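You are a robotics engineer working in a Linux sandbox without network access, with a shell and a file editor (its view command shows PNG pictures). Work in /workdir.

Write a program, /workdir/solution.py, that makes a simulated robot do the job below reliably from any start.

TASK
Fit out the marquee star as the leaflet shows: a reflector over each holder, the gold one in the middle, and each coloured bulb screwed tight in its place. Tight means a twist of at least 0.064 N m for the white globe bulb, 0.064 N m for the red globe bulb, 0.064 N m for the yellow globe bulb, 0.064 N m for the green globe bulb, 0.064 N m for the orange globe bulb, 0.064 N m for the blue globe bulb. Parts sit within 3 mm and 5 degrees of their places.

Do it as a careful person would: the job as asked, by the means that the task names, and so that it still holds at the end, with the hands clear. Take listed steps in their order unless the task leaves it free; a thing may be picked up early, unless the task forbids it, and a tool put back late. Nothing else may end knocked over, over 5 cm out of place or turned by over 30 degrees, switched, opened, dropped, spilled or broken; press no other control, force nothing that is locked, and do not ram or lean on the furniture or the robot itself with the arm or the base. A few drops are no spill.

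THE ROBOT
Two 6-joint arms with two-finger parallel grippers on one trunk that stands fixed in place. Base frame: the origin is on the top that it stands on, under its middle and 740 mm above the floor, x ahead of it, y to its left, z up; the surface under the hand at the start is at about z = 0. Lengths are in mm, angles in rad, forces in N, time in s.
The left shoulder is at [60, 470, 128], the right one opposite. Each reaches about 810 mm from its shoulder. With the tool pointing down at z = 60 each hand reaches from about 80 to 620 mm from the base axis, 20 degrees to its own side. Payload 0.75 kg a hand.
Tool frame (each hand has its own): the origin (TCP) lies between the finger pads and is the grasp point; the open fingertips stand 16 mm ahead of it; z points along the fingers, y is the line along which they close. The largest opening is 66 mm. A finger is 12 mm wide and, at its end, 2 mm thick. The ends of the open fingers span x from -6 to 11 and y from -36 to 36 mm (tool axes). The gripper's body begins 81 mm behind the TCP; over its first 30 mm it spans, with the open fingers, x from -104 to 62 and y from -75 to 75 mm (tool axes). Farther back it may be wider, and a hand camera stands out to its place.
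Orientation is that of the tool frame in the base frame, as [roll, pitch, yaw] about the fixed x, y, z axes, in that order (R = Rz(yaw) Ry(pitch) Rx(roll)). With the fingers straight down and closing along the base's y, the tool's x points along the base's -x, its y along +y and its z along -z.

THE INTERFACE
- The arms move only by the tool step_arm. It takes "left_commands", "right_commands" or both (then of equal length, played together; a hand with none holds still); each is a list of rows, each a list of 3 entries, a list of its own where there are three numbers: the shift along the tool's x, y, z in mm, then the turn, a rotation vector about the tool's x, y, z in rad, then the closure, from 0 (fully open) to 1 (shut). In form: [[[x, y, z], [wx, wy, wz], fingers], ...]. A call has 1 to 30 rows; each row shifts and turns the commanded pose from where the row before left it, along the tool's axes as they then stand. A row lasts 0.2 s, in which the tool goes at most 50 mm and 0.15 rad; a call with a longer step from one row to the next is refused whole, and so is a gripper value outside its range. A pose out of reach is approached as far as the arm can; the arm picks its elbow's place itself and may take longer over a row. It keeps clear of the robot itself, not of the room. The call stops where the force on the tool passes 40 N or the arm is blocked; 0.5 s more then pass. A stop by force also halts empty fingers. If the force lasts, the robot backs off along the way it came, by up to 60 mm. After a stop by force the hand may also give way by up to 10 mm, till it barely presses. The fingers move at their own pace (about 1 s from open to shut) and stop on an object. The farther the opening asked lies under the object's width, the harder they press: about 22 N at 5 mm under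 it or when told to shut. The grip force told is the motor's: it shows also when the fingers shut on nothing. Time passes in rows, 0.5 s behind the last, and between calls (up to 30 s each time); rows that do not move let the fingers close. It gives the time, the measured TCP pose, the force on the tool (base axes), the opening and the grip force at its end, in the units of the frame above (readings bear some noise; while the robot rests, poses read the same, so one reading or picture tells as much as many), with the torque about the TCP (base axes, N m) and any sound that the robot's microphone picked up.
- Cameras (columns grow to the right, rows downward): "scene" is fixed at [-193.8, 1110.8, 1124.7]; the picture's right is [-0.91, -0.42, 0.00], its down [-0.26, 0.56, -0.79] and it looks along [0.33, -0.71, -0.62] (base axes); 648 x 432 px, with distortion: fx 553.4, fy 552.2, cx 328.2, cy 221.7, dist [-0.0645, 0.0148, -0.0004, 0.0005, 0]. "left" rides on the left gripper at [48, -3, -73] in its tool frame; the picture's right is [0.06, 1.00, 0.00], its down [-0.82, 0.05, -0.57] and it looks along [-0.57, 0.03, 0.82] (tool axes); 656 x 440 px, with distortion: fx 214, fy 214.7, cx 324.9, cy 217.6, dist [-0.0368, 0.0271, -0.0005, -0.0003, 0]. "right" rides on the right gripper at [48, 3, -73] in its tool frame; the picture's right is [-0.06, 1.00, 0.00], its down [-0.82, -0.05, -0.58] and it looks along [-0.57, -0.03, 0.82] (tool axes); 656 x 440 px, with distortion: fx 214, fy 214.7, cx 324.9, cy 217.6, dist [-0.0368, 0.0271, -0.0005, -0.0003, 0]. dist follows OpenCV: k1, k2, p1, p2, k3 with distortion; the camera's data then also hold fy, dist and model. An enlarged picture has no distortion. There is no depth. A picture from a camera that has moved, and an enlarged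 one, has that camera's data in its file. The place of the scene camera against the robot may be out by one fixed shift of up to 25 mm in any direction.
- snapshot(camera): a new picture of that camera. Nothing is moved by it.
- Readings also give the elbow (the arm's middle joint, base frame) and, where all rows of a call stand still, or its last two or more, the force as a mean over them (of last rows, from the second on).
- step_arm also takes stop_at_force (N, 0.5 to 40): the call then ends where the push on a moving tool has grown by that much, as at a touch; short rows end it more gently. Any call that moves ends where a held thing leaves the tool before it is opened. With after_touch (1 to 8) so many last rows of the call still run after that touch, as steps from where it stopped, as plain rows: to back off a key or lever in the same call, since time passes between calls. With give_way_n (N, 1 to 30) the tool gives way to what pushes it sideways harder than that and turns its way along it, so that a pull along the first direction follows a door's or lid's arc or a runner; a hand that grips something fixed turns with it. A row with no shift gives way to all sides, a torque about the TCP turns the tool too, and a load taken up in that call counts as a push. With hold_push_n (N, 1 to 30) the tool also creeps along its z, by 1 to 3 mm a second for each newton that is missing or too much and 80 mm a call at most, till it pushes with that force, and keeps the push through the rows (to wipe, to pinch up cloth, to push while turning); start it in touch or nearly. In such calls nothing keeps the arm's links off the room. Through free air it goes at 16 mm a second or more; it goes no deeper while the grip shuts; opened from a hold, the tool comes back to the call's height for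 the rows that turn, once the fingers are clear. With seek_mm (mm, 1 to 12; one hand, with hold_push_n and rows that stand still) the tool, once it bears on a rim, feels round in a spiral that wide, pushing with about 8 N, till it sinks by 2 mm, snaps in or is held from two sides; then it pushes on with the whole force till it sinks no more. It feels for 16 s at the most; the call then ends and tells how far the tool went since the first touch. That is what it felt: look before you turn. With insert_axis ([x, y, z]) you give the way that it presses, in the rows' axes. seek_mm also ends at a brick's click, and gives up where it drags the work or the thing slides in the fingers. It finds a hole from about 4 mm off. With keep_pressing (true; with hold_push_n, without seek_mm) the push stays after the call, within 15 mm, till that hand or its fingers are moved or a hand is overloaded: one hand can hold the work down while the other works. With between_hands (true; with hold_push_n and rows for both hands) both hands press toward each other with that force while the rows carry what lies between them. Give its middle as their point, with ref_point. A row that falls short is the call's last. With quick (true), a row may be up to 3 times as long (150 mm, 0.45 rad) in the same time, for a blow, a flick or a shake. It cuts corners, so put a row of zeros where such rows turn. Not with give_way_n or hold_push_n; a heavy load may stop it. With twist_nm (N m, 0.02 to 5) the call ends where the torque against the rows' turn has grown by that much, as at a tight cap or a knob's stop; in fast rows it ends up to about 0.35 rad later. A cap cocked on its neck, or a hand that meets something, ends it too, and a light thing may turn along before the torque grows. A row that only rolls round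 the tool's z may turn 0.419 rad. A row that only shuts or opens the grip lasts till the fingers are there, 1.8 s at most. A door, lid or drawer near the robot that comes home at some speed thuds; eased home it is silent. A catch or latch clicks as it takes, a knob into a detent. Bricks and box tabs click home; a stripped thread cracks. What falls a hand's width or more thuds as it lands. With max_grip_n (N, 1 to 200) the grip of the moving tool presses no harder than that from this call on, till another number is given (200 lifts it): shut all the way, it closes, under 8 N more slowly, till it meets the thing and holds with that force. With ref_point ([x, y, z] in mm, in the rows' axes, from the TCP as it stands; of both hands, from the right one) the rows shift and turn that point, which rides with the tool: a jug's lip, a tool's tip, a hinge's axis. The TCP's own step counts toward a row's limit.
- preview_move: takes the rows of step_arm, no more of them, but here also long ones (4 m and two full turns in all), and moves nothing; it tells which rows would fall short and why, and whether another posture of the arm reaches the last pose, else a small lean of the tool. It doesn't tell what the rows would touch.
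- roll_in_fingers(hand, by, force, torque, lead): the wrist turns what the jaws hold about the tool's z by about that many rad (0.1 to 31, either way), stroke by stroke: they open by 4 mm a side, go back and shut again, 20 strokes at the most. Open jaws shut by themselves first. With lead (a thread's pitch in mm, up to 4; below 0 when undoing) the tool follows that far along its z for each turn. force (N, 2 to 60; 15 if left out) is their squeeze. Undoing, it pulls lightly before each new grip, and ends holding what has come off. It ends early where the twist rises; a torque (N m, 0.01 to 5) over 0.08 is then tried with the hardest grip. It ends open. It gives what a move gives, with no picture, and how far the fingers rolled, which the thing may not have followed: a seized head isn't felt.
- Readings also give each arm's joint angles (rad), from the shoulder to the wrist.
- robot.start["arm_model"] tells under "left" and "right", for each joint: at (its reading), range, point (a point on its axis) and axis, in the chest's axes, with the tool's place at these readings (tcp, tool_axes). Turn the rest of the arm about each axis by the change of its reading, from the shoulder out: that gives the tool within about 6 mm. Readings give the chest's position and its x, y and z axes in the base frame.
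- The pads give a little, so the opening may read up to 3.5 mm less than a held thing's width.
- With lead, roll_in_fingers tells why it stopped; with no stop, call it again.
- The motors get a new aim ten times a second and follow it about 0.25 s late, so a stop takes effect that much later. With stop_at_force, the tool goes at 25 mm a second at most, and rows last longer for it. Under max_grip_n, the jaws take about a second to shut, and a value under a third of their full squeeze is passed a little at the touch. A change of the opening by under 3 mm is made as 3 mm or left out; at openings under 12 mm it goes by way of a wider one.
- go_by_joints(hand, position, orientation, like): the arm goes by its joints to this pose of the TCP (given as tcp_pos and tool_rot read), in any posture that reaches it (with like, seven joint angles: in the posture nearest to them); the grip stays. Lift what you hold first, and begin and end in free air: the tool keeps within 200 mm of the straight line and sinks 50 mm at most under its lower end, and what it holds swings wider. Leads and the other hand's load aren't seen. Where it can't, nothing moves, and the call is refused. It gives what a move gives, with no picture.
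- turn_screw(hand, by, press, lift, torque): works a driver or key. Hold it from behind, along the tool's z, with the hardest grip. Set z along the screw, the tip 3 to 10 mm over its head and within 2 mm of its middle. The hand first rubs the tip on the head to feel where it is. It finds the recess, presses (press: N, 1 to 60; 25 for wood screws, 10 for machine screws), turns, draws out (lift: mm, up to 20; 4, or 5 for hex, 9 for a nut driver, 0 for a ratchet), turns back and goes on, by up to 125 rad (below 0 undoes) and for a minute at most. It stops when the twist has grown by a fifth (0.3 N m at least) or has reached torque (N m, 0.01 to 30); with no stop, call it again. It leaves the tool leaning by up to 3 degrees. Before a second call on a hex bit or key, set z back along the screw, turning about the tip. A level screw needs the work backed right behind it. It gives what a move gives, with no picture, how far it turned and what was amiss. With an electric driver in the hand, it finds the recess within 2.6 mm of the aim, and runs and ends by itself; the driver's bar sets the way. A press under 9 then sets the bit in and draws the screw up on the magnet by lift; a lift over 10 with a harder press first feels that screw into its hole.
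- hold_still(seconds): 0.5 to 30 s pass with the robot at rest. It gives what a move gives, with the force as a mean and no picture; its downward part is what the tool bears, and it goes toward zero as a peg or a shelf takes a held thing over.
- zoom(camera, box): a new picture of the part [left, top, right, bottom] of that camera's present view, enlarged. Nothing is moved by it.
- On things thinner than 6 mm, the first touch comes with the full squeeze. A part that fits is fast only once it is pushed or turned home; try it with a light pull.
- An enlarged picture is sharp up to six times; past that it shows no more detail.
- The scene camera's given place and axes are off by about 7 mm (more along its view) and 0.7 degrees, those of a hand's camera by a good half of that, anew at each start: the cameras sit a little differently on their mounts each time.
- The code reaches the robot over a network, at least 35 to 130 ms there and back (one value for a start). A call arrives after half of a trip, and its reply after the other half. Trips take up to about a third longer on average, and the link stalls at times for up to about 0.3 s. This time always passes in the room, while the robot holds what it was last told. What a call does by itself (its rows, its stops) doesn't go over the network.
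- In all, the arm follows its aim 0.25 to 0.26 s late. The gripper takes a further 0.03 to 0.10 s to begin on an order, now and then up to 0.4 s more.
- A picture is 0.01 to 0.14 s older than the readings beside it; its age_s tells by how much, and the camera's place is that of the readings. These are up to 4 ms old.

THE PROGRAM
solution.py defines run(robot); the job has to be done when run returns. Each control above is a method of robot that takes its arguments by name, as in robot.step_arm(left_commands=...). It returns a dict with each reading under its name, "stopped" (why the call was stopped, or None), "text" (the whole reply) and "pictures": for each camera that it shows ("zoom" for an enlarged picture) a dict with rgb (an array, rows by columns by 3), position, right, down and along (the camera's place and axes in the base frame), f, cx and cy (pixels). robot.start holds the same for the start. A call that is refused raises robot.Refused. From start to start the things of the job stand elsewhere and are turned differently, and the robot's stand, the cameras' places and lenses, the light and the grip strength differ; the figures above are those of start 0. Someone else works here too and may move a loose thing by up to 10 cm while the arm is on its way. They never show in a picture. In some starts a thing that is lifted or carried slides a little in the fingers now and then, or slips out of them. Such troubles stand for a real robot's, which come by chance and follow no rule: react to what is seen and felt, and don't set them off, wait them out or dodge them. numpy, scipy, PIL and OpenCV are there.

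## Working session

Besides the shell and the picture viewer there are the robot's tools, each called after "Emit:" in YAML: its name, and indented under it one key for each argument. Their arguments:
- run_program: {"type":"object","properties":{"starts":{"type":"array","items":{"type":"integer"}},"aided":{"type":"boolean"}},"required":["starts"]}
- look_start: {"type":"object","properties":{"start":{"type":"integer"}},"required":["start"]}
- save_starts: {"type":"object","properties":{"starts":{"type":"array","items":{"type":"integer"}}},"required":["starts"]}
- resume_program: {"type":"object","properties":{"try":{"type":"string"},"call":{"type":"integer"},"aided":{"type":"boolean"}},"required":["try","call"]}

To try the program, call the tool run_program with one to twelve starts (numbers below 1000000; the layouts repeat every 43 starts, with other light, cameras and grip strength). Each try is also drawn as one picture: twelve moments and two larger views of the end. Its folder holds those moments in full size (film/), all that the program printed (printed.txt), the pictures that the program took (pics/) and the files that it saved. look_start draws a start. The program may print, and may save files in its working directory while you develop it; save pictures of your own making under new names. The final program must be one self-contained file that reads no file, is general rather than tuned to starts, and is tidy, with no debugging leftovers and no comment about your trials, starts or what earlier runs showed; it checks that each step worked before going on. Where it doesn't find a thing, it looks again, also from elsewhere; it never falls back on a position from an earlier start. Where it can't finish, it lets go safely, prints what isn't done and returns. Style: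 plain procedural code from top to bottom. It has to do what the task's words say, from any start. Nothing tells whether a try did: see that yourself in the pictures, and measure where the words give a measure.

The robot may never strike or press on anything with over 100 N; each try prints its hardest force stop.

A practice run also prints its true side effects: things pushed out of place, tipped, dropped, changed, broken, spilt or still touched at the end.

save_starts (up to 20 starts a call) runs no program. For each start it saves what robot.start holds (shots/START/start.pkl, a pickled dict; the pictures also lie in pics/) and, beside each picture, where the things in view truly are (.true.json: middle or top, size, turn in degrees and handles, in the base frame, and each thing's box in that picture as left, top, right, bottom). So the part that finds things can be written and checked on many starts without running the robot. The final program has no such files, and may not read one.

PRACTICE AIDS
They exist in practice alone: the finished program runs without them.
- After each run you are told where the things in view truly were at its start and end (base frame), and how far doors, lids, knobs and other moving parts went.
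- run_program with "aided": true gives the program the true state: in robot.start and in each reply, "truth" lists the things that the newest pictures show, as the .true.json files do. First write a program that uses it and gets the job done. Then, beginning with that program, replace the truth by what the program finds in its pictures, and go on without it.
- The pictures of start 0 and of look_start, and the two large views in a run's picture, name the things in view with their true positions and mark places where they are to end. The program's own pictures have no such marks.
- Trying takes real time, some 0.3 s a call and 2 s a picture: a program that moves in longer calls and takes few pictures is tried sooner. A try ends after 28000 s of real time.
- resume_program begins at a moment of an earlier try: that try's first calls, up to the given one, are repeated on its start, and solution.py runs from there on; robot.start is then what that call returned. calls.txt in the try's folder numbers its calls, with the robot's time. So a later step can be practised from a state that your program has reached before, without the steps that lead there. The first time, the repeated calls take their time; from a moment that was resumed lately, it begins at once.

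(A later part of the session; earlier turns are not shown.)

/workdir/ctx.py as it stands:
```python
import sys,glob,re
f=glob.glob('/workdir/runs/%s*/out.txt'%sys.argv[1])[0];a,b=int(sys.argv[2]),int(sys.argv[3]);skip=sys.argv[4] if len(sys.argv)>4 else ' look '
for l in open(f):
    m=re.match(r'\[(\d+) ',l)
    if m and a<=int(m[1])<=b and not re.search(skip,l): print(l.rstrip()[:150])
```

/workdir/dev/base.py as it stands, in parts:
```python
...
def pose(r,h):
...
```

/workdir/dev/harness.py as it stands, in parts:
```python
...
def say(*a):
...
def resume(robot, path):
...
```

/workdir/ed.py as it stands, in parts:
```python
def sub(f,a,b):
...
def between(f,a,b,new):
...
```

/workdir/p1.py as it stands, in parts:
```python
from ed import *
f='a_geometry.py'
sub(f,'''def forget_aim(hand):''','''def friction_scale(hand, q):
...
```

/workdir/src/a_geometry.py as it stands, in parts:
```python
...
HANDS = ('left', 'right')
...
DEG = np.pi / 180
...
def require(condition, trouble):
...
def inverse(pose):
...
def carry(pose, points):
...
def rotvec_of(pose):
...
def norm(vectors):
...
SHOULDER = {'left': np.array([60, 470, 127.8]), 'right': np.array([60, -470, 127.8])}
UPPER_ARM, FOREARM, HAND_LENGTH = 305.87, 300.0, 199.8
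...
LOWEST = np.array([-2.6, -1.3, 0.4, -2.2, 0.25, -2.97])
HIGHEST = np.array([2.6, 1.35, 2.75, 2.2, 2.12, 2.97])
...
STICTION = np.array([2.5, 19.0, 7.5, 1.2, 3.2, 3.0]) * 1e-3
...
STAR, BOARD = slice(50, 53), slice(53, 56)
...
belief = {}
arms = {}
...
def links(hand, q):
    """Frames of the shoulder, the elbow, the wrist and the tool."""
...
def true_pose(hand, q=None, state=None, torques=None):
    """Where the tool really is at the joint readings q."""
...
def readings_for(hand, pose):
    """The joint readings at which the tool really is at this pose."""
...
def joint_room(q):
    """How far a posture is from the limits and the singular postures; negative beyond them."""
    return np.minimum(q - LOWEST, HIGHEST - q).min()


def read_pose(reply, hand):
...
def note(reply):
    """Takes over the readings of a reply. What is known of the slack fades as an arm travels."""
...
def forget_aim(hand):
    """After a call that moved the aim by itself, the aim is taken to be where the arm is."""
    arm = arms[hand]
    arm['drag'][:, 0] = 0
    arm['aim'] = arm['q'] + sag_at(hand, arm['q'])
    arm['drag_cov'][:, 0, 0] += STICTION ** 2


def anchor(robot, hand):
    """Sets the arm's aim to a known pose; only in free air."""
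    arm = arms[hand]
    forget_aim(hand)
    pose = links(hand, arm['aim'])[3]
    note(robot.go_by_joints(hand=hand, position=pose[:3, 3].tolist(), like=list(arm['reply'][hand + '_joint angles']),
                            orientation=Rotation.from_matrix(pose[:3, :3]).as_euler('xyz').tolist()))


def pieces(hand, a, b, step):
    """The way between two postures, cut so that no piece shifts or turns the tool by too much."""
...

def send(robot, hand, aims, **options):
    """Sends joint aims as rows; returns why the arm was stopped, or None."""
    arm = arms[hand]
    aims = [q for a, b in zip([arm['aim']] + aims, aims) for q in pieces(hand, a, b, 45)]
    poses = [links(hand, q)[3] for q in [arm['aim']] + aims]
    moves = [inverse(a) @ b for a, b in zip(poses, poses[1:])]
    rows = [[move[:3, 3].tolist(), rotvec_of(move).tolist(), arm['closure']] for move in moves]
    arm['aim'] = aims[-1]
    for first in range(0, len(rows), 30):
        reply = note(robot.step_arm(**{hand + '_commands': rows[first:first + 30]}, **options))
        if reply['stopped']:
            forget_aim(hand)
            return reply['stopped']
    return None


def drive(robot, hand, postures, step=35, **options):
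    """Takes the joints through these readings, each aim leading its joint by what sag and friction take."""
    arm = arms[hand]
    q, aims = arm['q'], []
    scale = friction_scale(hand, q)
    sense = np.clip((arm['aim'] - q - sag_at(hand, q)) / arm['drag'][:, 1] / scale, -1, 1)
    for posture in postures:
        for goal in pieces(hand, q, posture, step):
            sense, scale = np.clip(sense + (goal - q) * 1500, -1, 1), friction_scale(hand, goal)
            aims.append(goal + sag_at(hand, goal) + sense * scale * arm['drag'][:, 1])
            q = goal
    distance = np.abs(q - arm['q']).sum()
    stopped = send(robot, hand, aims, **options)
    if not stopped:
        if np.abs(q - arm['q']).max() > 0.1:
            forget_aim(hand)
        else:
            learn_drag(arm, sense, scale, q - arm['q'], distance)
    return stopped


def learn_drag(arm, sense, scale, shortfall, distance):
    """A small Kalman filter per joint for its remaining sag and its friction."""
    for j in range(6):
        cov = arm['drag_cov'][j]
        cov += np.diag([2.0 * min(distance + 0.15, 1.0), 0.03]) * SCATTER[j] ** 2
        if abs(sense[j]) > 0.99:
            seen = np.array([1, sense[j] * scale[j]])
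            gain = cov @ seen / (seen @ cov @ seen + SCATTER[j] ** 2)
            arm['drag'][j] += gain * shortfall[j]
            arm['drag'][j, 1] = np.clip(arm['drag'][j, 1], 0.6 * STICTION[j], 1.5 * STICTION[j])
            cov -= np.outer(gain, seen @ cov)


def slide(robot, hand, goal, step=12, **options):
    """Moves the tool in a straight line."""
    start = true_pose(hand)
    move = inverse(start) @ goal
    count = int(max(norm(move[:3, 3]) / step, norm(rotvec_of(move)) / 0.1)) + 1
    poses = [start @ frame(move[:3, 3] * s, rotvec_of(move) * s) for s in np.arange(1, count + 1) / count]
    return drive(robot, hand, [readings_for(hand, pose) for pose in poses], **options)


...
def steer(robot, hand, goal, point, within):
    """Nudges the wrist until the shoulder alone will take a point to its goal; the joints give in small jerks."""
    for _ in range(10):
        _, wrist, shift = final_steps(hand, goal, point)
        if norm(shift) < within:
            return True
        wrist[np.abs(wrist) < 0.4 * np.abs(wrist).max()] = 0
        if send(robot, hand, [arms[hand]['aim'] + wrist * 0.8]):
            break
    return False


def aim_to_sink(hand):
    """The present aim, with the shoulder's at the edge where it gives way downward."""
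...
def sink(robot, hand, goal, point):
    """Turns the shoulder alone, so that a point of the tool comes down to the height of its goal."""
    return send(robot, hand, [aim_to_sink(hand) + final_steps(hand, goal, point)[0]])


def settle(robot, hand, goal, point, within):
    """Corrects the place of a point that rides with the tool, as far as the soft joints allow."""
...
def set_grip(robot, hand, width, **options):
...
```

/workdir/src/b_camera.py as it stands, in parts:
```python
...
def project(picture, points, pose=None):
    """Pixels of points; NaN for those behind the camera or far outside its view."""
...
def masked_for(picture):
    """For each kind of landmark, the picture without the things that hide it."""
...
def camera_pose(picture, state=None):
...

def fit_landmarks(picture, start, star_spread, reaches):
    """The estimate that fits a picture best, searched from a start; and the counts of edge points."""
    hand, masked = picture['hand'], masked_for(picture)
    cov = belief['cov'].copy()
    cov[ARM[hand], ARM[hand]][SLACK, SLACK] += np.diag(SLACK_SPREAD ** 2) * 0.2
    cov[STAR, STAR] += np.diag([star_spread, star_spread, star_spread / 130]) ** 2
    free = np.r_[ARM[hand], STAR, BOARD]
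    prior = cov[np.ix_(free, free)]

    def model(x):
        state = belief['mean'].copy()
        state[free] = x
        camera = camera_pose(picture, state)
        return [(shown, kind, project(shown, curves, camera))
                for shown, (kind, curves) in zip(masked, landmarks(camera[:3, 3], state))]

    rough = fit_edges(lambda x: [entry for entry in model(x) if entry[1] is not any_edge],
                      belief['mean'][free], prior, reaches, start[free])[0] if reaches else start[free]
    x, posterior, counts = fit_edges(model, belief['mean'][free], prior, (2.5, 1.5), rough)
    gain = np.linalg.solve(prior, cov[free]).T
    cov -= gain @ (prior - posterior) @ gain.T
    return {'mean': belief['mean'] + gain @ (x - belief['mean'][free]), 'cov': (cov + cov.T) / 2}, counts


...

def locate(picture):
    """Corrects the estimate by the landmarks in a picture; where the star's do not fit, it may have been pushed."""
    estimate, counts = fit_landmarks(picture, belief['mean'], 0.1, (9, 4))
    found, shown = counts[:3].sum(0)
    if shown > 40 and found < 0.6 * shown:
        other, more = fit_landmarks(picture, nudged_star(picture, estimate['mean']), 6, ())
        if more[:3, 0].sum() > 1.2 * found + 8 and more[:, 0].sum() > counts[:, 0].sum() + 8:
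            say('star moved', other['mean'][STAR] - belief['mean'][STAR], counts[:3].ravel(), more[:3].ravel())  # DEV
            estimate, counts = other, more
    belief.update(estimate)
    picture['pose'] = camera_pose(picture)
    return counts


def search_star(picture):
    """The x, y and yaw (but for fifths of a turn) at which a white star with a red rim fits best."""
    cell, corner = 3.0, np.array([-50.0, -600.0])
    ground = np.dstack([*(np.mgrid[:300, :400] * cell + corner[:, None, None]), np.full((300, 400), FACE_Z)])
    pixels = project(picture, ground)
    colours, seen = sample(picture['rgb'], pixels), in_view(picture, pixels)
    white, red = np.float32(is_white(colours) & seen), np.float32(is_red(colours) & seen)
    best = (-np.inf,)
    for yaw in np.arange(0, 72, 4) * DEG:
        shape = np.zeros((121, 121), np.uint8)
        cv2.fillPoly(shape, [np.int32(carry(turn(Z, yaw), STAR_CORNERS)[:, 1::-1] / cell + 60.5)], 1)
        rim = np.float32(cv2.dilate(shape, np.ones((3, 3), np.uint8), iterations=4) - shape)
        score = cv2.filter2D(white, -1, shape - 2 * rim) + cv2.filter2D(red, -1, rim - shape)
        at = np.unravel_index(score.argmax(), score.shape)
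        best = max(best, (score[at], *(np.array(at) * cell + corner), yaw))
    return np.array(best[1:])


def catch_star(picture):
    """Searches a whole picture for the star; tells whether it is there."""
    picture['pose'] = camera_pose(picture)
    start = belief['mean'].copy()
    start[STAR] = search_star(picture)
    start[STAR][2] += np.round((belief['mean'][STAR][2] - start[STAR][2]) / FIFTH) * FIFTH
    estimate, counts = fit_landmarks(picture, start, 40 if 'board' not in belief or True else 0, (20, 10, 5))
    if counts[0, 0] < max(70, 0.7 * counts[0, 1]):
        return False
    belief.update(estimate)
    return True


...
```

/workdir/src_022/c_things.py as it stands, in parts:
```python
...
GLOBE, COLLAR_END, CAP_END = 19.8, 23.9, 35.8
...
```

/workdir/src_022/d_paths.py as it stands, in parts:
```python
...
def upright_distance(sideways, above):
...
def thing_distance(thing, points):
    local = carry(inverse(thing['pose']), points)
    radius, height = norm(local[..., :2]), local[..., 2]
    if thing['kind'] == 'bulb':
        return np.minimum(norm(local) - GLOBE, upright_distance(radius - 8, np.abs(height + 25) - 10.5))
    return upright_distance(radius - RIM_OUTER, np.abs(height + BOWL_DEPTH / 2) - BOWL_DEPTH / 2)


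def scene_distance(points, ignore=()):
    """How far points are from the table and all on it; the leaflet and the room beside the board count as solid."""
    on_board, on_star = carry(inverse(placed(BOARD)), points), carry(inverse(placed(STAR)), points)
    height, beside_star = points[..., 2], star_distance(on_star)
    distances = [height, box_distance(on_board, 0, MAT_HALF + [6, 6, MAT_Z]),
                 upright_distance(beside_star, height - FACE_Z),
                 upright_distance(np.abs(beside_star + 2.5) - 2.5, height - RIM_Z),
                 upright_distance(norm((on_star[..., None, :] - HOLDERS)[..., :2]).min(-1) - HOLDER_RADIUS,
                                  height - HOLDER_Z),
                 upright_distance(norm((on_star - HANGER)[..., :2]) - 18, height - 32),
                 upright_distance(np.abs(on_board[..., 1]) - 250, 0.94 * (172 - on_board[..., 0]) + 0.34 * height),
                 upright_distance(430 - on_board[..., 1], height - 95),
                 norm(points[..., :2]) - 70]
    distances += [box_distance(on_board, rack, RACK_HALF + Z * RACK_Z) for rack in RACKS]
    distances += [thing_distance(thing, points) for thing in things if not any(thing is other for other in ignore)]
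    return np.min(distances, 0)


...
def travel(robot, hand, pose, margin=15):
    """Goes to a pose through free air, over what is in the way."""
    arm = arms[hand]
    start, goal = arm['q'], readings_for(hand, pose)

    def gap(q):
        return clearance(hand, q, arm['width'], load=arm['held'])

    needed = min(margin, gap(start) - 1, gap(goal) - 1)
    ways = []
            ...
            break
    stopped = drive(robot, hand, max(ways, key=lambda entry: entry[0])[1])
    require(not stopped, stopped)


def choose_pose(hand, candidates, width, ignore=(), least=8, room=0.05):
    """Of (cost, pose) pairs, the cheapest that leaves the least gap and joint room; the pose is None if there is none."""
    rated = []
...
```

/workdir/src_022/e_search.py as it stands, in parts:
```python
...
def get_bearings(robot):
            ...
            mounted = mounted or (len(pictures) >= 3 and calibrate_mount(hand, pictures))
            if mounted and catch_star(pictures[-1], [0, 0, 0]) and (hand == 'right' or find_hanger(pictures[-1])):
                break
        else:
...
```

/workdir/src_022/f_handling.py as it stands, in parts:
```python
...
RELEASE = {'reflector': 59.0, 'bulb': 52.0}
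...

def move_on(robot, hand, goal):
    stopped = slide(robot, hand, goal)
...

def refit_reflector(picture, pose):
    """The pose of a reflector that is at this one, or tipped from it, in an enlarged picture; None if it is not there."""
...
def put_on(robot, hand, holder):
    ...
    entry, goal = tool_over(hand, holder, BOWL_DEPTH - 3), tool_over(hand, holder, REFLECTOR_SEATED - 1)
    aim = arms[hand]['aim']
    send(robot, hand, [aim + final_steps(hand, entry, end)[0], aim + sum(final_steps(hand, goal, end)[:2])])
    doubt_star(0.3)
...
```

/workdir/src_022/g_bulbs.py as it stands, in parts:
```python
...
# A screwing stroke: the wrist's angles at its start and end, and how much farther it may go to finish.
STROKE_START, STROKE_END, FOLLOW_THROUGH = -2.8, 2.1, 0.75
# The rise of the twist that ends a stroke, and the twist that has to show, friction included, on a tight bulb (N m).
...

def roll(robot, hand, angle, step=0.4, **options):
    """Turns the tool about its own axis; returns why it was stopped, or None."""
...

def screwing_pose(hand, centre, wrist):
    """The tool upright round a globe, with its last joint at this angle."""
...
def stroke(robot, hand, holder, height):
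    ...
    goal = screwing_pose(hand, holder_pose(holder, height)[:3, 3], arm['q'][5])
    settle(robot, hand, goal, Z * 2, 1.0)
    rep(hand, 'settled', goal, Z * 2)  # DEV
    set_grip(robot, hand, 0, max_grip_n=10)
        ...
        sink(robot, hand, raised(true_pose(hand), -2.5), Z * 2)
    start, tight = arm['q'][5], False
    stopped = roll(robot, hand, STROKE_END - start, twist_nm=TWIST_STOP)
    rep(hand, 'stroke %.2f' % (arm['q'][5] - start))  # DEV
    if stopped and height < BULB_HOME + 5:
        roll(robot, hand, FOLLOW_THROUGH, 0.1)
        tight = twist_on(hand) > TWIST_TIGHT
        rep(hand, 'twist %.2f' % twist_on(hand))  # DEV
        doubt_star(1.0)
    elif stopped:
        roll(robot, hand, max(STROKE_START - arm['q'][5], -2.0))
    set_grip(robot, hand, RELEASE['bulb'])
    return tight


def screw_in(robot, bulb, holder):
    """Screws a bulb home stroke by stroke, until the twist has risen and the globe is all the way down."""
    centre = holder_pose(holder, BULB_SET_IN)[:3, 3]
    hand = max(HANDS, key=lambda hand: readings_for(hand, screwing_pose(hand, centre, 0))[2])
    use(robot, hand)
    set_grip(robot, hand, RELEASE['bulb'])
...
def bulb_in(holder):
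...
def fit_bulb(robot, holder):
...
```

```bash
cd /workdir && cat > p2.py <<'EOF'
from ed import *
f='a_geometry.py'
# any stop of an ordinary move is a trouble
between(f,'def send(robot','def drive','''def send(robot, hand, aims):
    """Sends joint aims as rows."""
    arm = arms[hand]
    aims = [q for a, b in zip([arm['aim']] + aims, aims) for q in pieces(hand, a, b, 45)]
    poses = [links(hand, q)[3] for q in [arm['aim']] + aims]
    moves = [inverse(a) @ b for a, b in zip(poses, poses[1:])]
    rows = [[move[:3, 3].tolist(), rotvec_of(move).tolist(), arm['closure']] for move in moves]
    for first in range(0, len(rows), 30):
        stopped = note(robot.step_arm(**{hand + '_commands': rows[first:first + 30]}))['stopped']
        if stopped:
            forget_aim(hand)
        require(not stopped, stopped)
        arm['aim'] = aims[first:first + 30][-1]


''')
sub(f,"def drive(robot, hand, postures, step=35, **options):","def drive(robot, hand, postures, step=35):")
between(f,"    stopped = send(robot, hand, aims, **options)\n","def learn_drag",'''    send(robot, hand, aims)
    if np.abs(q - arm['q']).max() > 0.1:
        forget_aim(hand)
    else:
        learn_drag(arm, sense, scale, q - arm['q'], distance)


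''')
sub(f,"def slide(robot, hand, goal, step=12, **options):","def slide(robot, hand, goal):")
sub(f,"norm(move[:3, 3]) / step, norm(rotvec_of(move)) / 0.1)","norm(move[:3, 3]) / 12, norm(rotvec_of(move)) / 0.1)")
sub(f,"    return drive(robot, hand, [readings_for(hand, pose) for pose in poses], **options)","    drive(robot, hand, [readings_for(hand, pose) for pose in poses])")
sub(f,'''        if send(robot, hand, [arms[hand]['aim'] + wrist * 0.8]):
            break
''','''        send(robot, hand, [arms[hand]['aim'] + wrist * 0.8])
''')
sub(f,"    return send(robot, hand, [aim_to_sink","    send(robot, hand, [aim_to_sink")
sub(f,'''    arm['drag_cov'][:, 0, 0] += STICTION ** 2
''','''    arm['drag_cov'][:, 0, 0] += STICTION ** 2
    arm['adrift'] = True
''')
sub(f,'''orientation=Rotation.from_matrix(pose[:3, :3]).as_euler('xyz').tolist()))
''','''orientation=Rotation.from_matrix(pose[:3, :3]).as_euler('xyz').tolist()))
    arm['adrift'] = False
''')
sub(f,'''    """How far a posture is from the limits and the singular postures; negative beyond them."""
    return np.minimum(q - LOWEST, HIGHEST - q).min()''','''    """How far a posture is from the limits and the singular postures; negative beyond them."""
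    wrist_radius = UPPER_ARM * np.sin(q[1]) + FOREARM * np.sin(q[1] + q[2])
    return min(np.minimum(q - LOWEST, HIGHEST - q).min(), (wrist_radius - 80) / 200)''')

f='b_camera.py'
between(f,'def locate(picture)','def search_star','''def locate(picture):
    """Corrects the estimate by the landmarks in a picture; where the star's do not fit, it may have been pushed."""
    estimate, counts = fit_landmarks(picture, belief['mean'], 0.1, (9, 4))
    for search, spread, reaches in ((nudged_star, 6, ()), (shifted_star, 40, (20, 10, 5))):
        found, shown = counts[:3].sum(0)
        if shown < 40 or found > 0.6 * shown:
            break
        other, more = fit_landmarks(picture, search(picture, estimate['mean']), spread, reaches)
        if more[:3, 0].sum() > max(1.3 * found + 12, 0.5 * more[:3, 1].sum()) and more[:, 0].sum() > counts[:, 0].sum() + 12:
            say('star moved', other['mean'][STAR] - belief['mean'][STAR], counts[:3].ravel(), more[:3].ravel())  # DEV
            estimate, counts = other, more
    belief.update(estimate)
    picture['pose'] = camera_pose(picture)
    return counts


''')
s=open('src/'+f).read()
i=s.index('def search_star');j=s.index('def catch_star');k=s.index('def locate(')
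body=s[i:j];s=s[:i]+s[j:];s=s[:k]+body+s[k:];open('src/'+f,'w').write(s)
sub(f,'''def search_star(picture):
    """The x, y and yaw (but for fifths of a turn) at which a white star with a red rim fits best."""''','''def shifted_star(picture, state):
    """The state with the star wherever in a picture a white star with a red rim fits best."""''')
sub(f,"    pixels = project(picture, ground)\n    colours, seen","    pixels = project(picture, ground, camera_pose(picture, state))\n    colours, seen")
sub(f,"    for yaw in np.arange(0, 72, 4) * DEG:\n","    for yaw in state[STAR][2] + np.arange(-36, 36, 4) * DEG:\n")
sub(f,"    return np.array(best[1:])\n","    shifted = state.copy()\n    shifted[STAR] = best[1:]\n    return shifted\n")
between(f,"    picture['pose'] = camera_pose(picture)\n    start = belief","    if counts[0, 0] < max(70","    estimate, counts = fit_landmarks(picture, shifted_star(picture, belief['mean']), 0, (20, 10, 5))\n")
sub(f,'''    belief.update(estimate)
    return True
''','''    belief.update(estimate)
    picture['pose'] = camera_pose(picture)
    return True
''')
sub('e_search.py',"catch_star(pictures[-1], [0, 0, 0])","catch_star(pictures[-1])")
EOF
python3 p2.py; grep -n "def catch_star" -A12 src_022/b_camera.py; grep -n "def find_hanger" -A3 src_022/b_camera.py
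```

```text
328:def catch_star(picture, spread):
329-    """Searches a picture for the star, which may lie off its believed place by spread (mm, mm, rad)."""
330-    before = {key: value.copy() for key, value in belief.items()}
331-    picture['pose'] = true_pose(picture['hand'], picture['q']) @ arms[picture['hand']]['mount']
332-    spot = search_star(picture)
333-    spot[2] += np.round((belief['mean'][STAR][2] - spot[2]) / FIFTH) * FIFTH
334-    belief['cov'][STAR, STAR] += np.diag(spread) ** 2
335-    found, shown = locate(picture, (20, 10, 5), 1, spot)[0]
336-    if found < max(70, 0.7 * shown):
337-        belief.update(before)
338-        return False
339-    return True
340-
342:def find_hanger(picture):
343-    """Turns the star's frame to the point with the hanger's black mark; tells whether the picture shows it."""
344-    spots = np.array([[r, side, FACE_Z] for r in (120, 124, 128, 132) for side in (-1.5, 1.5)])
345-    pixels = project(picture, np.array([carry(placed(STAR) @ turn(Z, k * FIFTH), spots) for k in range(5)]))
```

```bash
cd /workdir && cat > p3.py <<'EOF'
from ed import *
f='b_camera.py'
sub(f,'''def fit_landmarks(picture, start, star_spread, reaches):
    """The estimate that fits a picture best, searched from a start; and the counts of edge points."""
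    hand, masked = picture['hand'], masked_for(picture)''','''def fit_landmarks(picture, start, star_spread, reaches, kinds=None):
    """The estimate that fits a picture best, searched from a start; and the counts of edge points."""
    hand, masked = picture['hand'], masked_for(picture)[:kinds]''')
sub(f,"belief['mean']), 0, (20, 10, 5))","belief['mean']), 0, (20, 10, 5), kinds=1)")

f='d_paths.py'
sub(f,'''    local = carry(inverse(thing['pose']), points)
    radius, height = norm(local[..., :2]), local[..., 2]
    if thing['kind'] == 'bulb':
        return np.minimum(norm(local) - GLOBE, upright_distance(radius - 8, np.abs(height + 25) - 10.5))''','''    """How far points are from a part; the hand comes from above, so the room under a globe counts as solid."""
    local = carry(inverse(thing['pose']), points)
    radius, height = norm(local[..., :2]), local[..., 2]
    if thing['kind'] == 'bulb':
        from_globe = norm(np.maximum(points - thing['pose'][:3, 3], [-np.inf, -np.inf, 0])) - GLOBE
        return np.minimum(from_globe, upright_distance(radius - 8, np.abs(height + 25) - 10.5))''')
sub(f,'''                 norm(points[..., :2]) - 70]
''','''                 on_board[..., 1] + 600, norm(points[..., :2]) - 70]
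    distances += [upright_distance(norm((points - shoulder)[..., :2]) - radius, height - top)
                  for shoulder in SHOULDER.values() for radius, top in ((108, 25), (55, 170))]
''')
sub(f,"""the leaflet and the room beside the board count as solid.""","""the leaflet and the room round the board count as solid.""")
sub(f,"(172 - on_board[..., 0])","(175 - on_board[..., 0])")
sub(f,'''    arm = arms[hand]
    start, goal = arm['q'], readings_for(hand, pose)
''','''    arm = arms[hand]
    if arm['adrift']:
        anchor(robot, hand)
    start, goal = arm['q'], readings_for(hand, pose)
''')
sub(f,'''    stopped = drive(robot, hand, max(ways, key=lambda entry: entry[0])[1])
    require(not stopped, stopped)
''','''    drive(robot, hand, max(ways, key=lambda entry: entry[0])[1])
    if np.abs(goal - arm['q']).max() > 0.03:
        say('arrived off', (goal - arm['q']) * 1e3)  # DEV
        anchor(robot, hand)
        drive(robot, hand, [goal])
''')

f='f_handling.py'
between(f,'def move_on(','def refit_reflector','')
for g in ('f_handling.py','g_bulbs.py'):
    s=open('src/'+g).read().replace('move_on(','slide(');open('src/'+g,'w').write(s)
sub(f,"    aim = arms[hand]['aim']\n    send(","    aim = aim_to_sink(hand)\n    send(")

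f='g_bulbs.py'
between(f,"def roll(robot","def screwing_pose",'''def roll(robot, hand, angle, **options):
    """Turns the tool about its own axis; returns why it was stopped, or None."""
    arm = arms[hand]
    count = int(abs(angle) / 0.4) + 1
    rows = [[[0, 0, 0], [0, 0, angle / count], arm['closure']]] * count
    stopped = note(robot.step_arm(**{hand + '_commands': rows}, **options))['stopped']
    arm['aim'] = arm['aim'] + np.eye(6)[5] * angle
    if stopped:
        forget_aim(hand)
    return stopped


def twist_on(hand):
    """The torque that works against screwing in."""
    reply = arms[hand]['reply']
    return -read_pose(reply, hand)[:3, 2] @ reply[hand + '_torque']


''')
between(f,"    start, tight = arm['q'][5], False\n","    set_grip(robot, hand, RELEASE['bulb'])\n    return tight",'''    start, tight = arm['q'][5], False
    bulb = bulb_in(holder)
    if bulb.get('turned', 0) < 14:
        roll(robot, hand, STROKE_END - start)
        say('fast lag %.1f tw %.2f' % ((arm['aim'][5] - arm['q'][5]) * 1e3, twist_on(hand)))
    else:
        n = 0
        while arm['q'][5] < STROKE_END - 0.2 and n < 7:
            total = bulb['turned'] + arm['q'][5] - start
            roll(robot, hand, 0.3 if total < 18.1 else 0.08)
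            a, lag = twist_on(hand), (arm['aim'][5] - arm['q'][5]) * 1e3
            note(robot.hold_still(seconds=2))
            b = twist_on(hand)
            note(robot.hold_still(seconds=2))
            say('creep %.2f lag %.1f tw %.2f | %.1f %.2f %.2f' % (total, lag, a, (arm['aim'][5] - arm['q'][5]) * 1e3, b, twist_on(hand)), 'pos', true_pose(hand)[:3, 3], arm['width'])
            n += (a + b + twist_on(hand)) / 3 > 0.1
            tight = n > 0
    bulb['turned'] = bulb.get('turned', 0) + arm['q'][5] - start
''')
sub(f,"-2.8, 2.1, 0.75","-2.8, 2.8, 0.75")
sub(f,"    settle(robot, hand, goal, Z * 2, 1.0)\n","    settle(robot, hand, goal, Z * 2, 1.0)\n")
EOF
python3 p3.py; cat > dev/x1.py <<'EOF'

def _run(robot):
    wake_arms(robot)
    for h in HANDS: arms[h].setdefault('adrift', False)
    fit_bulb(robot, 0)
    fit_bulb(robot, 1)
EOF
cat build.sh; ls runs/022_start23 | grep cp_ | tr '\n' ' '; grep -n "CHECKPOINT" runs/022_start23/out.txt | head -8; cat > res.sh <<'EOF'
#!/bin/bash
# res.sh RUN CALL [extra] : dev build that resumes from a checkpoint
cat > dev/_res.py <<EOT

def wake_arms(robot):
    resume(robot,'$1/cp_$2')
    for h in HANDS: arms[h].setdefault('adrift', False)
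def get_bearings(robot): pass
EOT
./mk.sh dev/_res.py $3
EOF
```

```text
#!/bin/bash
# build.sh files... -> solution.py (dev build with harness)
cat "$@" dev/harness.py > solution.py
python3 -m py_compile solution.py
cp_1089.pkl cp_1174.pkl cp_1246.pkl cp_1318.pkl cp_137.pkl cp_1390.pkl cp_142.pkl cp_1462.pkl cp_1534.pkl cp_155.pkl cp_185.pkl cp_237.pkl cp_294.pkl cp_323.pkl cp_374.pkl cp_473.pkl cp_485.pkl cp_553.pkl cp_649.pkl cp_66.pkl cp_672.pkl cp_772.pkl cp_831.pkl cp_906.pkl cp_980.pkl 53:[66 89] CHECKPOINT 66 after call 66
128:[137 152] CHECKPOINT 137 after call 137
137:[142 169] CHECKPOINT 142 after call 142
146:[155 190] CHECKPOINT 155 after call 155
176:[185 217] CHECKPOINT 185 after call 185
235:[237 264] CHECKPOINT 237 after call 237
305:[294 310] CHECKPOINT 294 after call 294
335:[323 335] CHECKPOINT 323 after call 323
```

```bash
cd /workdir && cat > dev/x1.py <<'EOF'

def run(robot):
    wake_arms(robot)
    fit_bulb(robot, 0)
    fit_bulb(robot, 4)
EOF
grep CHECKPOINT runs/022_start4/out.txt | head -8; grep "===" runs/022_start4/out.txt | head -14;  ./res.sh 022_start4 197 dev/x1.py; head -3 runs/022_start4/calls.txt
```

```text
[65 82] CHECKPOINT 65 after call 65
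[91 109] CHECKPOINT 91 after call 91
[119 139] CHECKPOINT 119 after call 119
[144 169] CHECKPOINT 144 after call 144
[166 188] CHECKPOINT 166 after call 166
[197 215] CHECKPOINT 197 after call 197
[271 303] CHECKPOINT 271 after call 271
[337 383] CHECKPOINT 337 after call 337
[2 2] === get_bearings
[22 28] === fit_reflector 0
[65 82] === fit_reflector 5
[91 109] === fit_reflector 1
[119 139] === fit_reflector 4
[144 169] === fit_reflector 2
[166 188] === fit_reflector 3
[197 215] === fit_bulb 0
[271 303] === fit_bulb 4
[337 383] === fit_bulb 1
[416 475] === fit_bulb 2
[503 582] === fit_bulb 2
[525 613] === fit_bulb 3
[622 741] === fit_bulb 3
1 0.8 s go_by_joints
2 1.6 s go_by_joints
3 3.7 s step_arm
```

Emit:
resume_program:
  try: "022_start4"
  call: 197

```text
start 4: the program ran to its end; ended at 429 s after 165 calls; force stops 0; side effects: star bulb orange is still touched; picture: runs/023_start4/film.png
truly, at the start (base frame, mm): gold reflector middle [374.0, 273.0, 20.0], turned -90.0 degrees; silver reflector middle [469.0, 273.0, 20.0], turned -90.0 degrees; silver reflector middle [211.0, 329.0, 15.0], turned 72.0 degrees; silver reflector middle [374.0, 168.0, 20.0], turned -90.0 degrees; silver reflector middle [469.0, 168.0, 20.0], turned -90.0 degrees; silver reflector middle [279.0, 273.0, 20.0], turned -90.0 degrees; white globe bulb middle [315.0, -489.0, 16.0], turned -70.0 degrees; red globe bulb middle [359.0, -218.0, 28.0], turned 139.0 degrees; yellow globe bulb middle [521.0, -388.0, 30.0], turned 136.0 degrees; green globe bulb middle [511.0, -262.0, 33.0], turned -34.0 degrees; orange globe bulb middle [279.0, -262.0, 42.0], turned -90.0 degrees; blue globe bulb middle [271.0, -535.0, 17.0], turned 109.0 degrees; marquee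 star middle [376.0, -47.0, 32.0], turned -90.0 degrees; black project board middle [374.0, -47.0, 13.0], turned -90.0 degrees; marquee star leaflet middle [647.0, -35.0, 133.0], turned -90.0 degrees; blue t-shirt middle [353.0, 485.0, 46.0], its own corners (two of the hem, then the upper outer ends) [[310.0, 386.0, 2.0], [328.0, 418.0, 1.0], [392.0, 388.0, 30.0], [378.0, 389.0, 4.0]], the middle of its top edge [374.0, 543.0, 79.0], 12% lying open
truly, at the end (base frame, mm): gold reflector middle [352.0, -46.0, 45.0], turned -20.0 degrees; silver reflector middle [286.0, -94.0, 45.0], turned 110.0 degrees; silver reflector middle [286.0, 2.0, 45.0], turned -142.0 degrees; silver reflector middle [377.0, -125.0, 45.0], turned 23.0 degrees; silver reflector middle [378.0, 32.0, 45.0], turned -79.0 degrees; silver reflector middle [434.0, -46.0, 45.0], turned 139.0 degrees; white globe bulb middle [352.0, -46.0, 68.0], turned -86.0 degrees; red globe bulb middle [359.0, -218.0, 28.0], turned 139.0 degrees; yellow globe bulb middle [521.0, -388.0, 30.0], turned 136.0 degrees; green globe bulb middle [513.0, -258.0, 32.0], turned 14.0 degrees; orange globe bulb middle [287.0, -95.0, 79.0], turned -59.0 degrees; blue globe bulb middle [271.0, -535.0, 17.0], turned 109.0 degrees; marquee star middle [376.0, -46.0, 32.0], turned -90.0 degrees; black project board middle [374.0, -47.0, 13.0], turned -90.0 degrees; blue t-shirt middle [353.0, 485.0, 46.0], its own corners (two of the hem, then the upper outer ends) [[310.0, 386.0, 2.0], [328.0, 418.0, 1.0], [392.0, 388.0, 30.0], [378.0, 389.0, 4.0]], the middle of its top edge [374.0, 543.0, 79.0], 12% lying open; marquee star leaflet middle [647.0, -35.0, 133.0], turned -90.0 degrees
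CRASH le "solution.py", line 1440, in measure_held
    require(grips_it(hand, thing['kind']), 'the part has slipped out')
    ~~~~~~~^^^^^^^^^^^^^^^^^^^^^^^^^^^^^^^^^^^^^^^^^^^^^^^^^^^^^^^^^^^
  File "solution.py", line 14, in require
    raise RuntimeError(trouble)
RuntimeError: the part has slipped out
```

```bash
cd /workdir && python3 ctx.py 023 0 500 ' look |refit|grip ' | cut -c1-130
```

```text
[7 226] lies [ 322.91 -475.09   20.34] tilt 64 way 86 [93 96 61 68]
[7 226] planned right [-35.27   0.   -45.15] lean 26
[11 232] hover shift [-0.64 -0.73  0.  ] turn 0.8
[13 235] at part tcp [ 320.62 -477.09   17.95] miss [1.65 1.26 2.39] F [-0.6 -0.8  1.7] T [-0.06  0.12 -0.05] w 58.0 0.0
[20 243] line up [  2.16  -2.69 -20.39] aside 3.76
[23 244] line up [ 0.59  1.54 -5.75] aside 2.94
[27 246] line up [-0.72  0.1  -3.77] aside 0.68
[30 248] searched [27 32 20 28] turned by 2.0
[30 248] set in: globe [ 0.17 -1.08 32.1 ] tip [ 0.26 -0.34 -3.69]
[36 258] globe on 35 [ 0.46 -0.11 33.17]
[39 260] globe on 38 [ 0.72 -0.07 32.83]
[41 262] settled tcp [353.8  -40.98  84.67] miss [ 0.51 -0.21 -0.14] F [-4.6 -7.6 -0.1] T [0.05 0.   0.  ] w 52.2 0.1
[44 268] fast lag 13.0 tw 0.03
[48 272] globe on 47 [ 0.69 -0.11 30.31]
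[50 274] settled tcp [354.92 -41.79  83.29] miss [-0.54  0.72 -1.27] F [ 4.   5.5 -1.1] T [ 0.1  -0.03  0.01] w 51.9 0.1
[53 280] fast lag 13.5 tw 0.01
[57 285] globe on 56 [ 0.63 -0.12 28.06]
[58 286] settled tcp [354.12 -41.51  78.13] miss [0.28 0.46 1.64] F [-4.4 -4.6 -0.3] T [-0.02 -0.09 -0.01] w 51.9 0.0
[60 291] fast lag 10.9 tw -0.03
[64 295] globe on 63 [ 0.58 -0.16 25.76]
[66 297] settled tcp [355.27 -40.57  75.67] miss [-0.86 -0.45  1.79] F [0.2 0.6 1.4] T [-0.15  0.11 -0.01] w 51.9 0.1
[70 305] creep 16.75 lag 11.6 tw 0.01 | 4.5 0.03 0.03 pos [355.67 -40.81  77.45] 38.3
[73 311] creep 17.04 lag 14.0 tw 0.04 | 5.0 0.01 0.04 pos [355.62 -41.03  77.22] 38.3
[76 317] creep 17.34 lag 11.0 tw 0.03 | 5.2 0.03 0.02 pos [355.55 -41.21  76.96] 38.3
[79 322] creep 17.64 lag 10.4 tw 0.02 | 5.6 0.02 0.05 pos [355.52 -41.66  77.01] 38.3
[82 328] creep 17.94 lag 6.3 tw 0.05 | 2.9 0.02 0.03 pos [355.31 -41.89  76.79] 38.3
[85 334] creep 18.24 lag -1.9 tw 0.03 | -4.0 0.02 0.03 pos [355.29 -41.77  76.75] 38.3
[88 340] creep 18.33 lag 1.9 tw 0.05 | 1.1 0.10 0.06 pos [355.19 -41.75  76.65] 38.3
[91 346] creep 18.40 lag 6.0 tw 0.08 | 3.8 0.10 0.09 pos [355.11 -41.73  76.66] 38.3
[94 352] creep 18.48 lag 8.9 tw 0.12 | 6.4 0.09 0.09 pos [355.12 -41.81  76.57] 38.3
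[97 358] creep 18.56 lag 8.3 tw 0.12 | 8.9 0.13 0.11 pos [355.04 -41.68  76.57] 38.3
[100 364] creep 18.63 lag 11.9 tw 0.14 | 9.4 0.13 0.14 pos [355.02 -41.67  76.51] 38.3
[103 370] creep 18.71 lag 11.8 tw 0.20 | 7.5 0.14 0.12 pos [354.95 -41.44  76.34] 38.3
[106 375] creep 18.80 lag 15.7 tw 0.19 | 7.4 0.17 0.15 pos [354.87 -40.52  76.27] 38.0
[109 381] creep 18.88 lag 9.7 tw 0.20 | 2.0 0.08 0.09 pos [354.77 -40.4   76.14] 38.0
[112 387] creep 18.96 lag 17.1 tw 0.26 | 9.9 0.18 0.13 pos [354.9  -40.28  76.16] 38.0
[115 393] creep 19.03 lag 21.0 tw 0.22 | 12.0 0.23 0.21 pos [354.84 -40.65  76.15] 38.0
[118 394] globe on 117 [ 0.12 -0.65 24.95]
[122 398] planned right [-30.36   0.   -48.59] lean 32
[126 404] searched [43 48  3 14] turned by 24.4
[126 404] hover shift [-0.69 -0.29 -0.03] turn 0.0
[127 406] at part tcp [ 283.87 -256.82   49.02] miss [-0.04  0.7   2.08] F [-1.   0.8  3.1] T [-0.11  0.01 -0.09] w 58.0 0.1
[131 409] searched [30 36  5 12] turned by 11.2
[134 412] searched [29 35  4 10] turned by 13.4
[134 412] line up [ -3.2    1.22 -22.47] aside 4.70
[137 413] searched [33 36 15 43] turned by 27.2
[137 413] line up [ 0.92 -0.1  -7.86] aside 1.75
[140 414] searched [27 36  5 12] turned by 11.0
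[140 414] line up [-0.14 -0.18 -6.45] aside 0.80
[143 416] searched [32 36 10 30] turned by 9.3
[143 416] set in: globe [-0.76  0.01 35.74] tip [-0.65 -0.57 -0.05]
[146 417] searched [31 35  8 30] turned by 9.5
[146 417] set in: globe [-0.91  0.22 36.09] tip [-0.61 -0.62  0.31]
[149 419] searched [28 33  7 12] turned by 11.9
[149 419] set in: globe [-1.48  1.11 35.57] tip [-1.27 -0.05 -0.21]
[152 420] searched [22 32 10 47] turned by 43.1
[152 420] line up [  1.9    1.15 -16.59] aside 4.26
[155 422] searched [28 31  7 25] turned by 42.5
[155 422] line up [ 0.43  1.78 -7.11] aside 2.92
[161 426] searched [27 30  9 34] turned by 42.4
[161 426] line up [-0.4  -1.22 -9.74] aside 0.17
[164 427] searched [18 21 12 30] turned by 5.6
[164 427] set in: globe [ 0.21  0.85 35.35] tip [-0.07  0.03 -0.44]
[165 429] Traceback (most recent call last):
```

```bash
cd /workdir && cat t37.py; python3 t37.py 023:125 023:130 023:136 023:142 023:151 023:163
```

```text
exec(open('dev/lib.py').read())
# t37.py RUN calls: held overlays with holder
ims=[]
for a in sys.argv[1:]:
    r,c=a.split(':');c=int(c);run,st,L,K=load(r)
    k=[k for k in K if k[1]=='held' and k[2][0]['call']==c][0]
    restore_look(run,L,K,c-1)
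    p=restore(run,L,k)[0];pose=k[7]
    im=np.clip(255*(p['rgb']/255)**.6,0,255).astype(np.uint8)
    im=cv2.resize(im,None,fx=2,fy=2,interpolation=cv2.INTER_CUBIC)
    for _,_,px in outline(k[5],pose,p): dots(im,px*2+.5,r=1.5)
    h=min(range(6),key=lambda h:norm(offset_from(h,pose)[:2]))
    R=heading(np.linspace(0,6.283,40))
    for rad in (HOLDER_RADIUS,6.3): dots(im,project(p,carry(holder_pose(h),R*rad))*2+.5,(0,200,255),1.5)
    t=reflector_on(h)
    if t:
        for rad in (RIM_OUTER,RIM_INNER): dots(im,project(p,carry(placed(STAR)@t['seat'],R*rad))*2+.5,(255,0,255),1.5)
        print(a,'seat',t['seat'][:3,3]-HOLDERS[h],'eye',p['pose'][:3,3]-holder_pose(h)[:3,3],'tip',offset_from(h,pose@frame(-Z*CAP_END)))
    im=im[:640,250:1050].copy();cv2.putText(im,a[9:],(5,630),0,1.1,(0,255,0),2);ims.append(im)
grid(ims,2,scale=.9)Traceback (most recent call last):
  File "/workdir/t37.py", line 6, in <module>
    k=[k for k in K if k[1]=='held' and k[2][0]['call']==c][0]
      ~~~~~~~~~~~~~~~~~~~~~~~~~~~~~~~~~~~~~~~~~~~~~~~~~~~~~^^^
IndexError: list index out of range
```

View /workdir/pics/m.png

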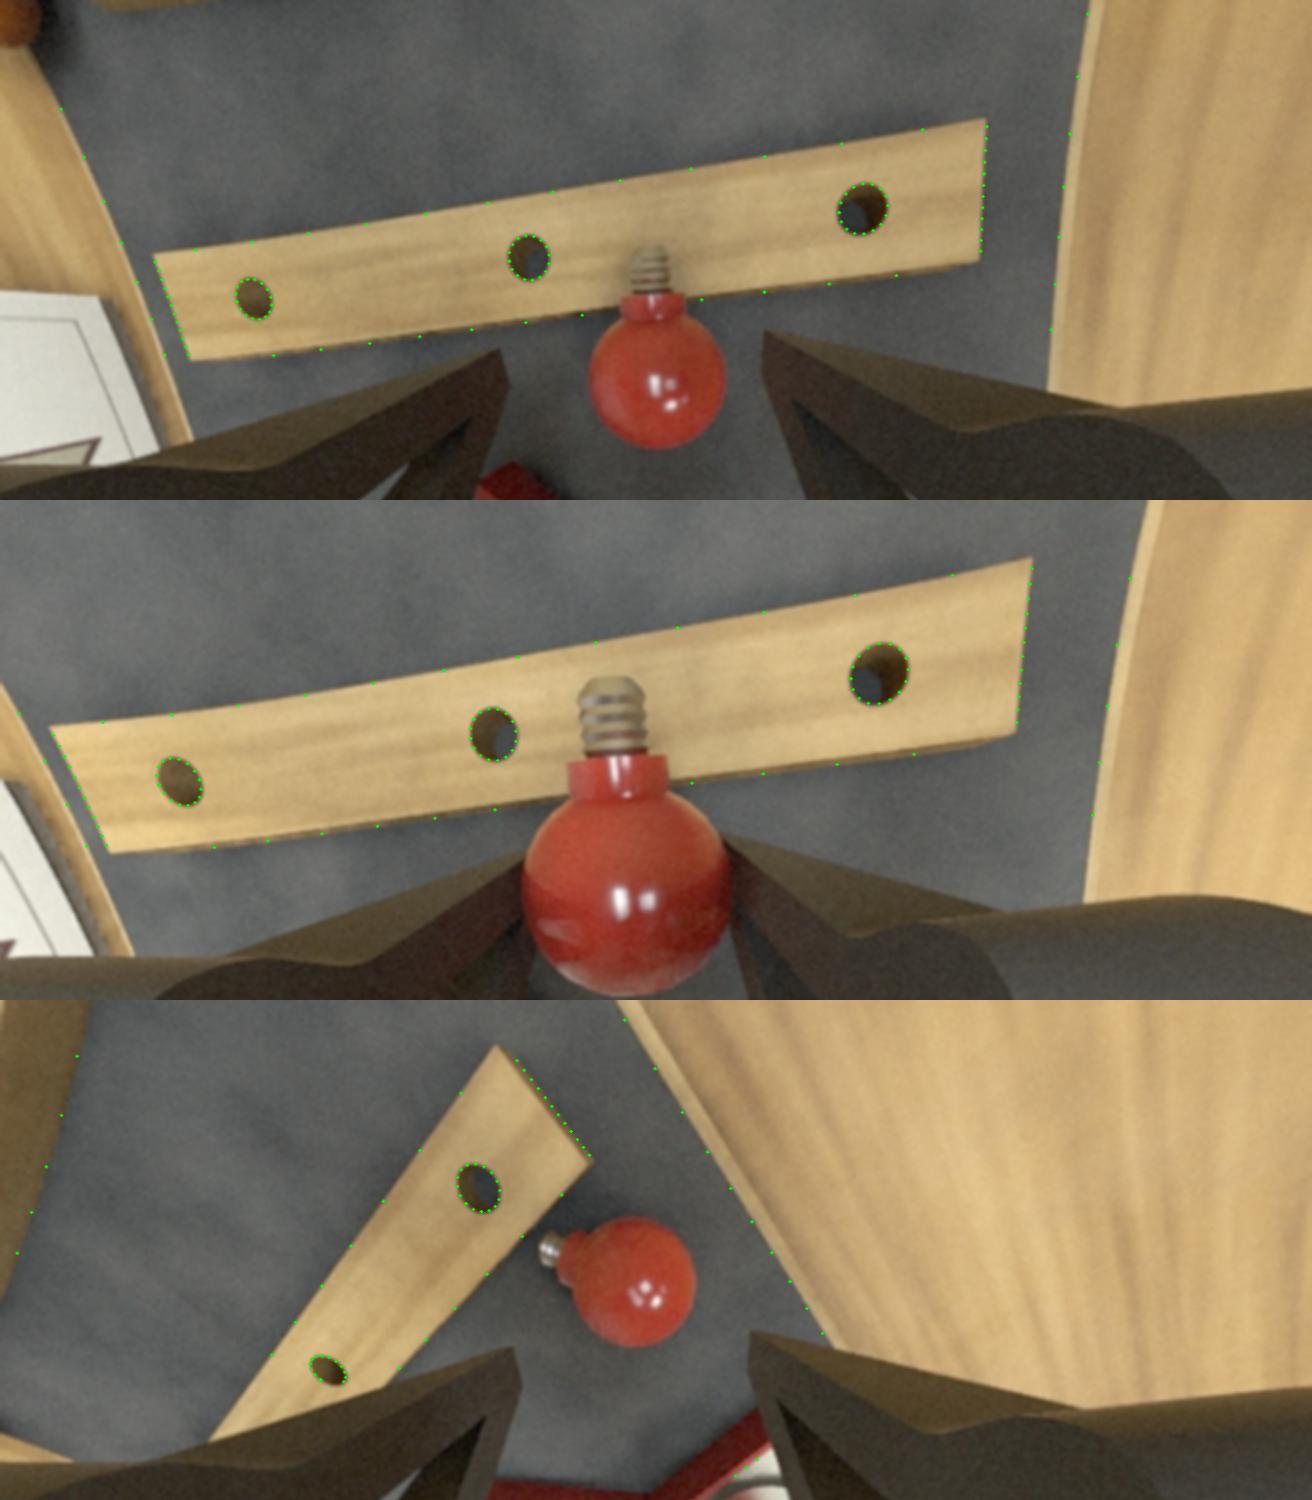

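```bash
cd /workdir && sed -i 's/cv2.putText(im,a\[9:\]/cv2.putText(im,a[-7:]/; s/grid(ims,2,scale=.9)/grid(ims,3,scale=.5)/' t37.py; python3 t37.py 023:130 023:133 023:136 023:142 023:151 023:163
```

```text
023:130 seat [0.09 0.2  0.6 ] eye [ -52.95 -103.06   64.78] tip [  -2.74 -162.41  -17.04]
023:133 seat [0.09 0.2  0.6 ] eye [-66.34  33.14 103.91] tip [ 3.2  -1.22 22.47]
023:136 seat [0.09 0.2  0.6 ] eye [-70.42  34.29  89.18] tip [-0.92  0.1   7.86]
023:142 seat [0.09 0.2  0.6 ] eye [-71.12  34.01  79.99] tip [-0.65 -0.57 -0.05]
023:151 seat [0.09 0.2  0.6 ] eye [-71.05  33.1   88.87] tip [-1.9  -1.15 16.59]
023:163 seat [0.09 0.2  0.6 ] eye [-66.86  33.02  68.26] tip [-0.07  0.03 -0.44]
```

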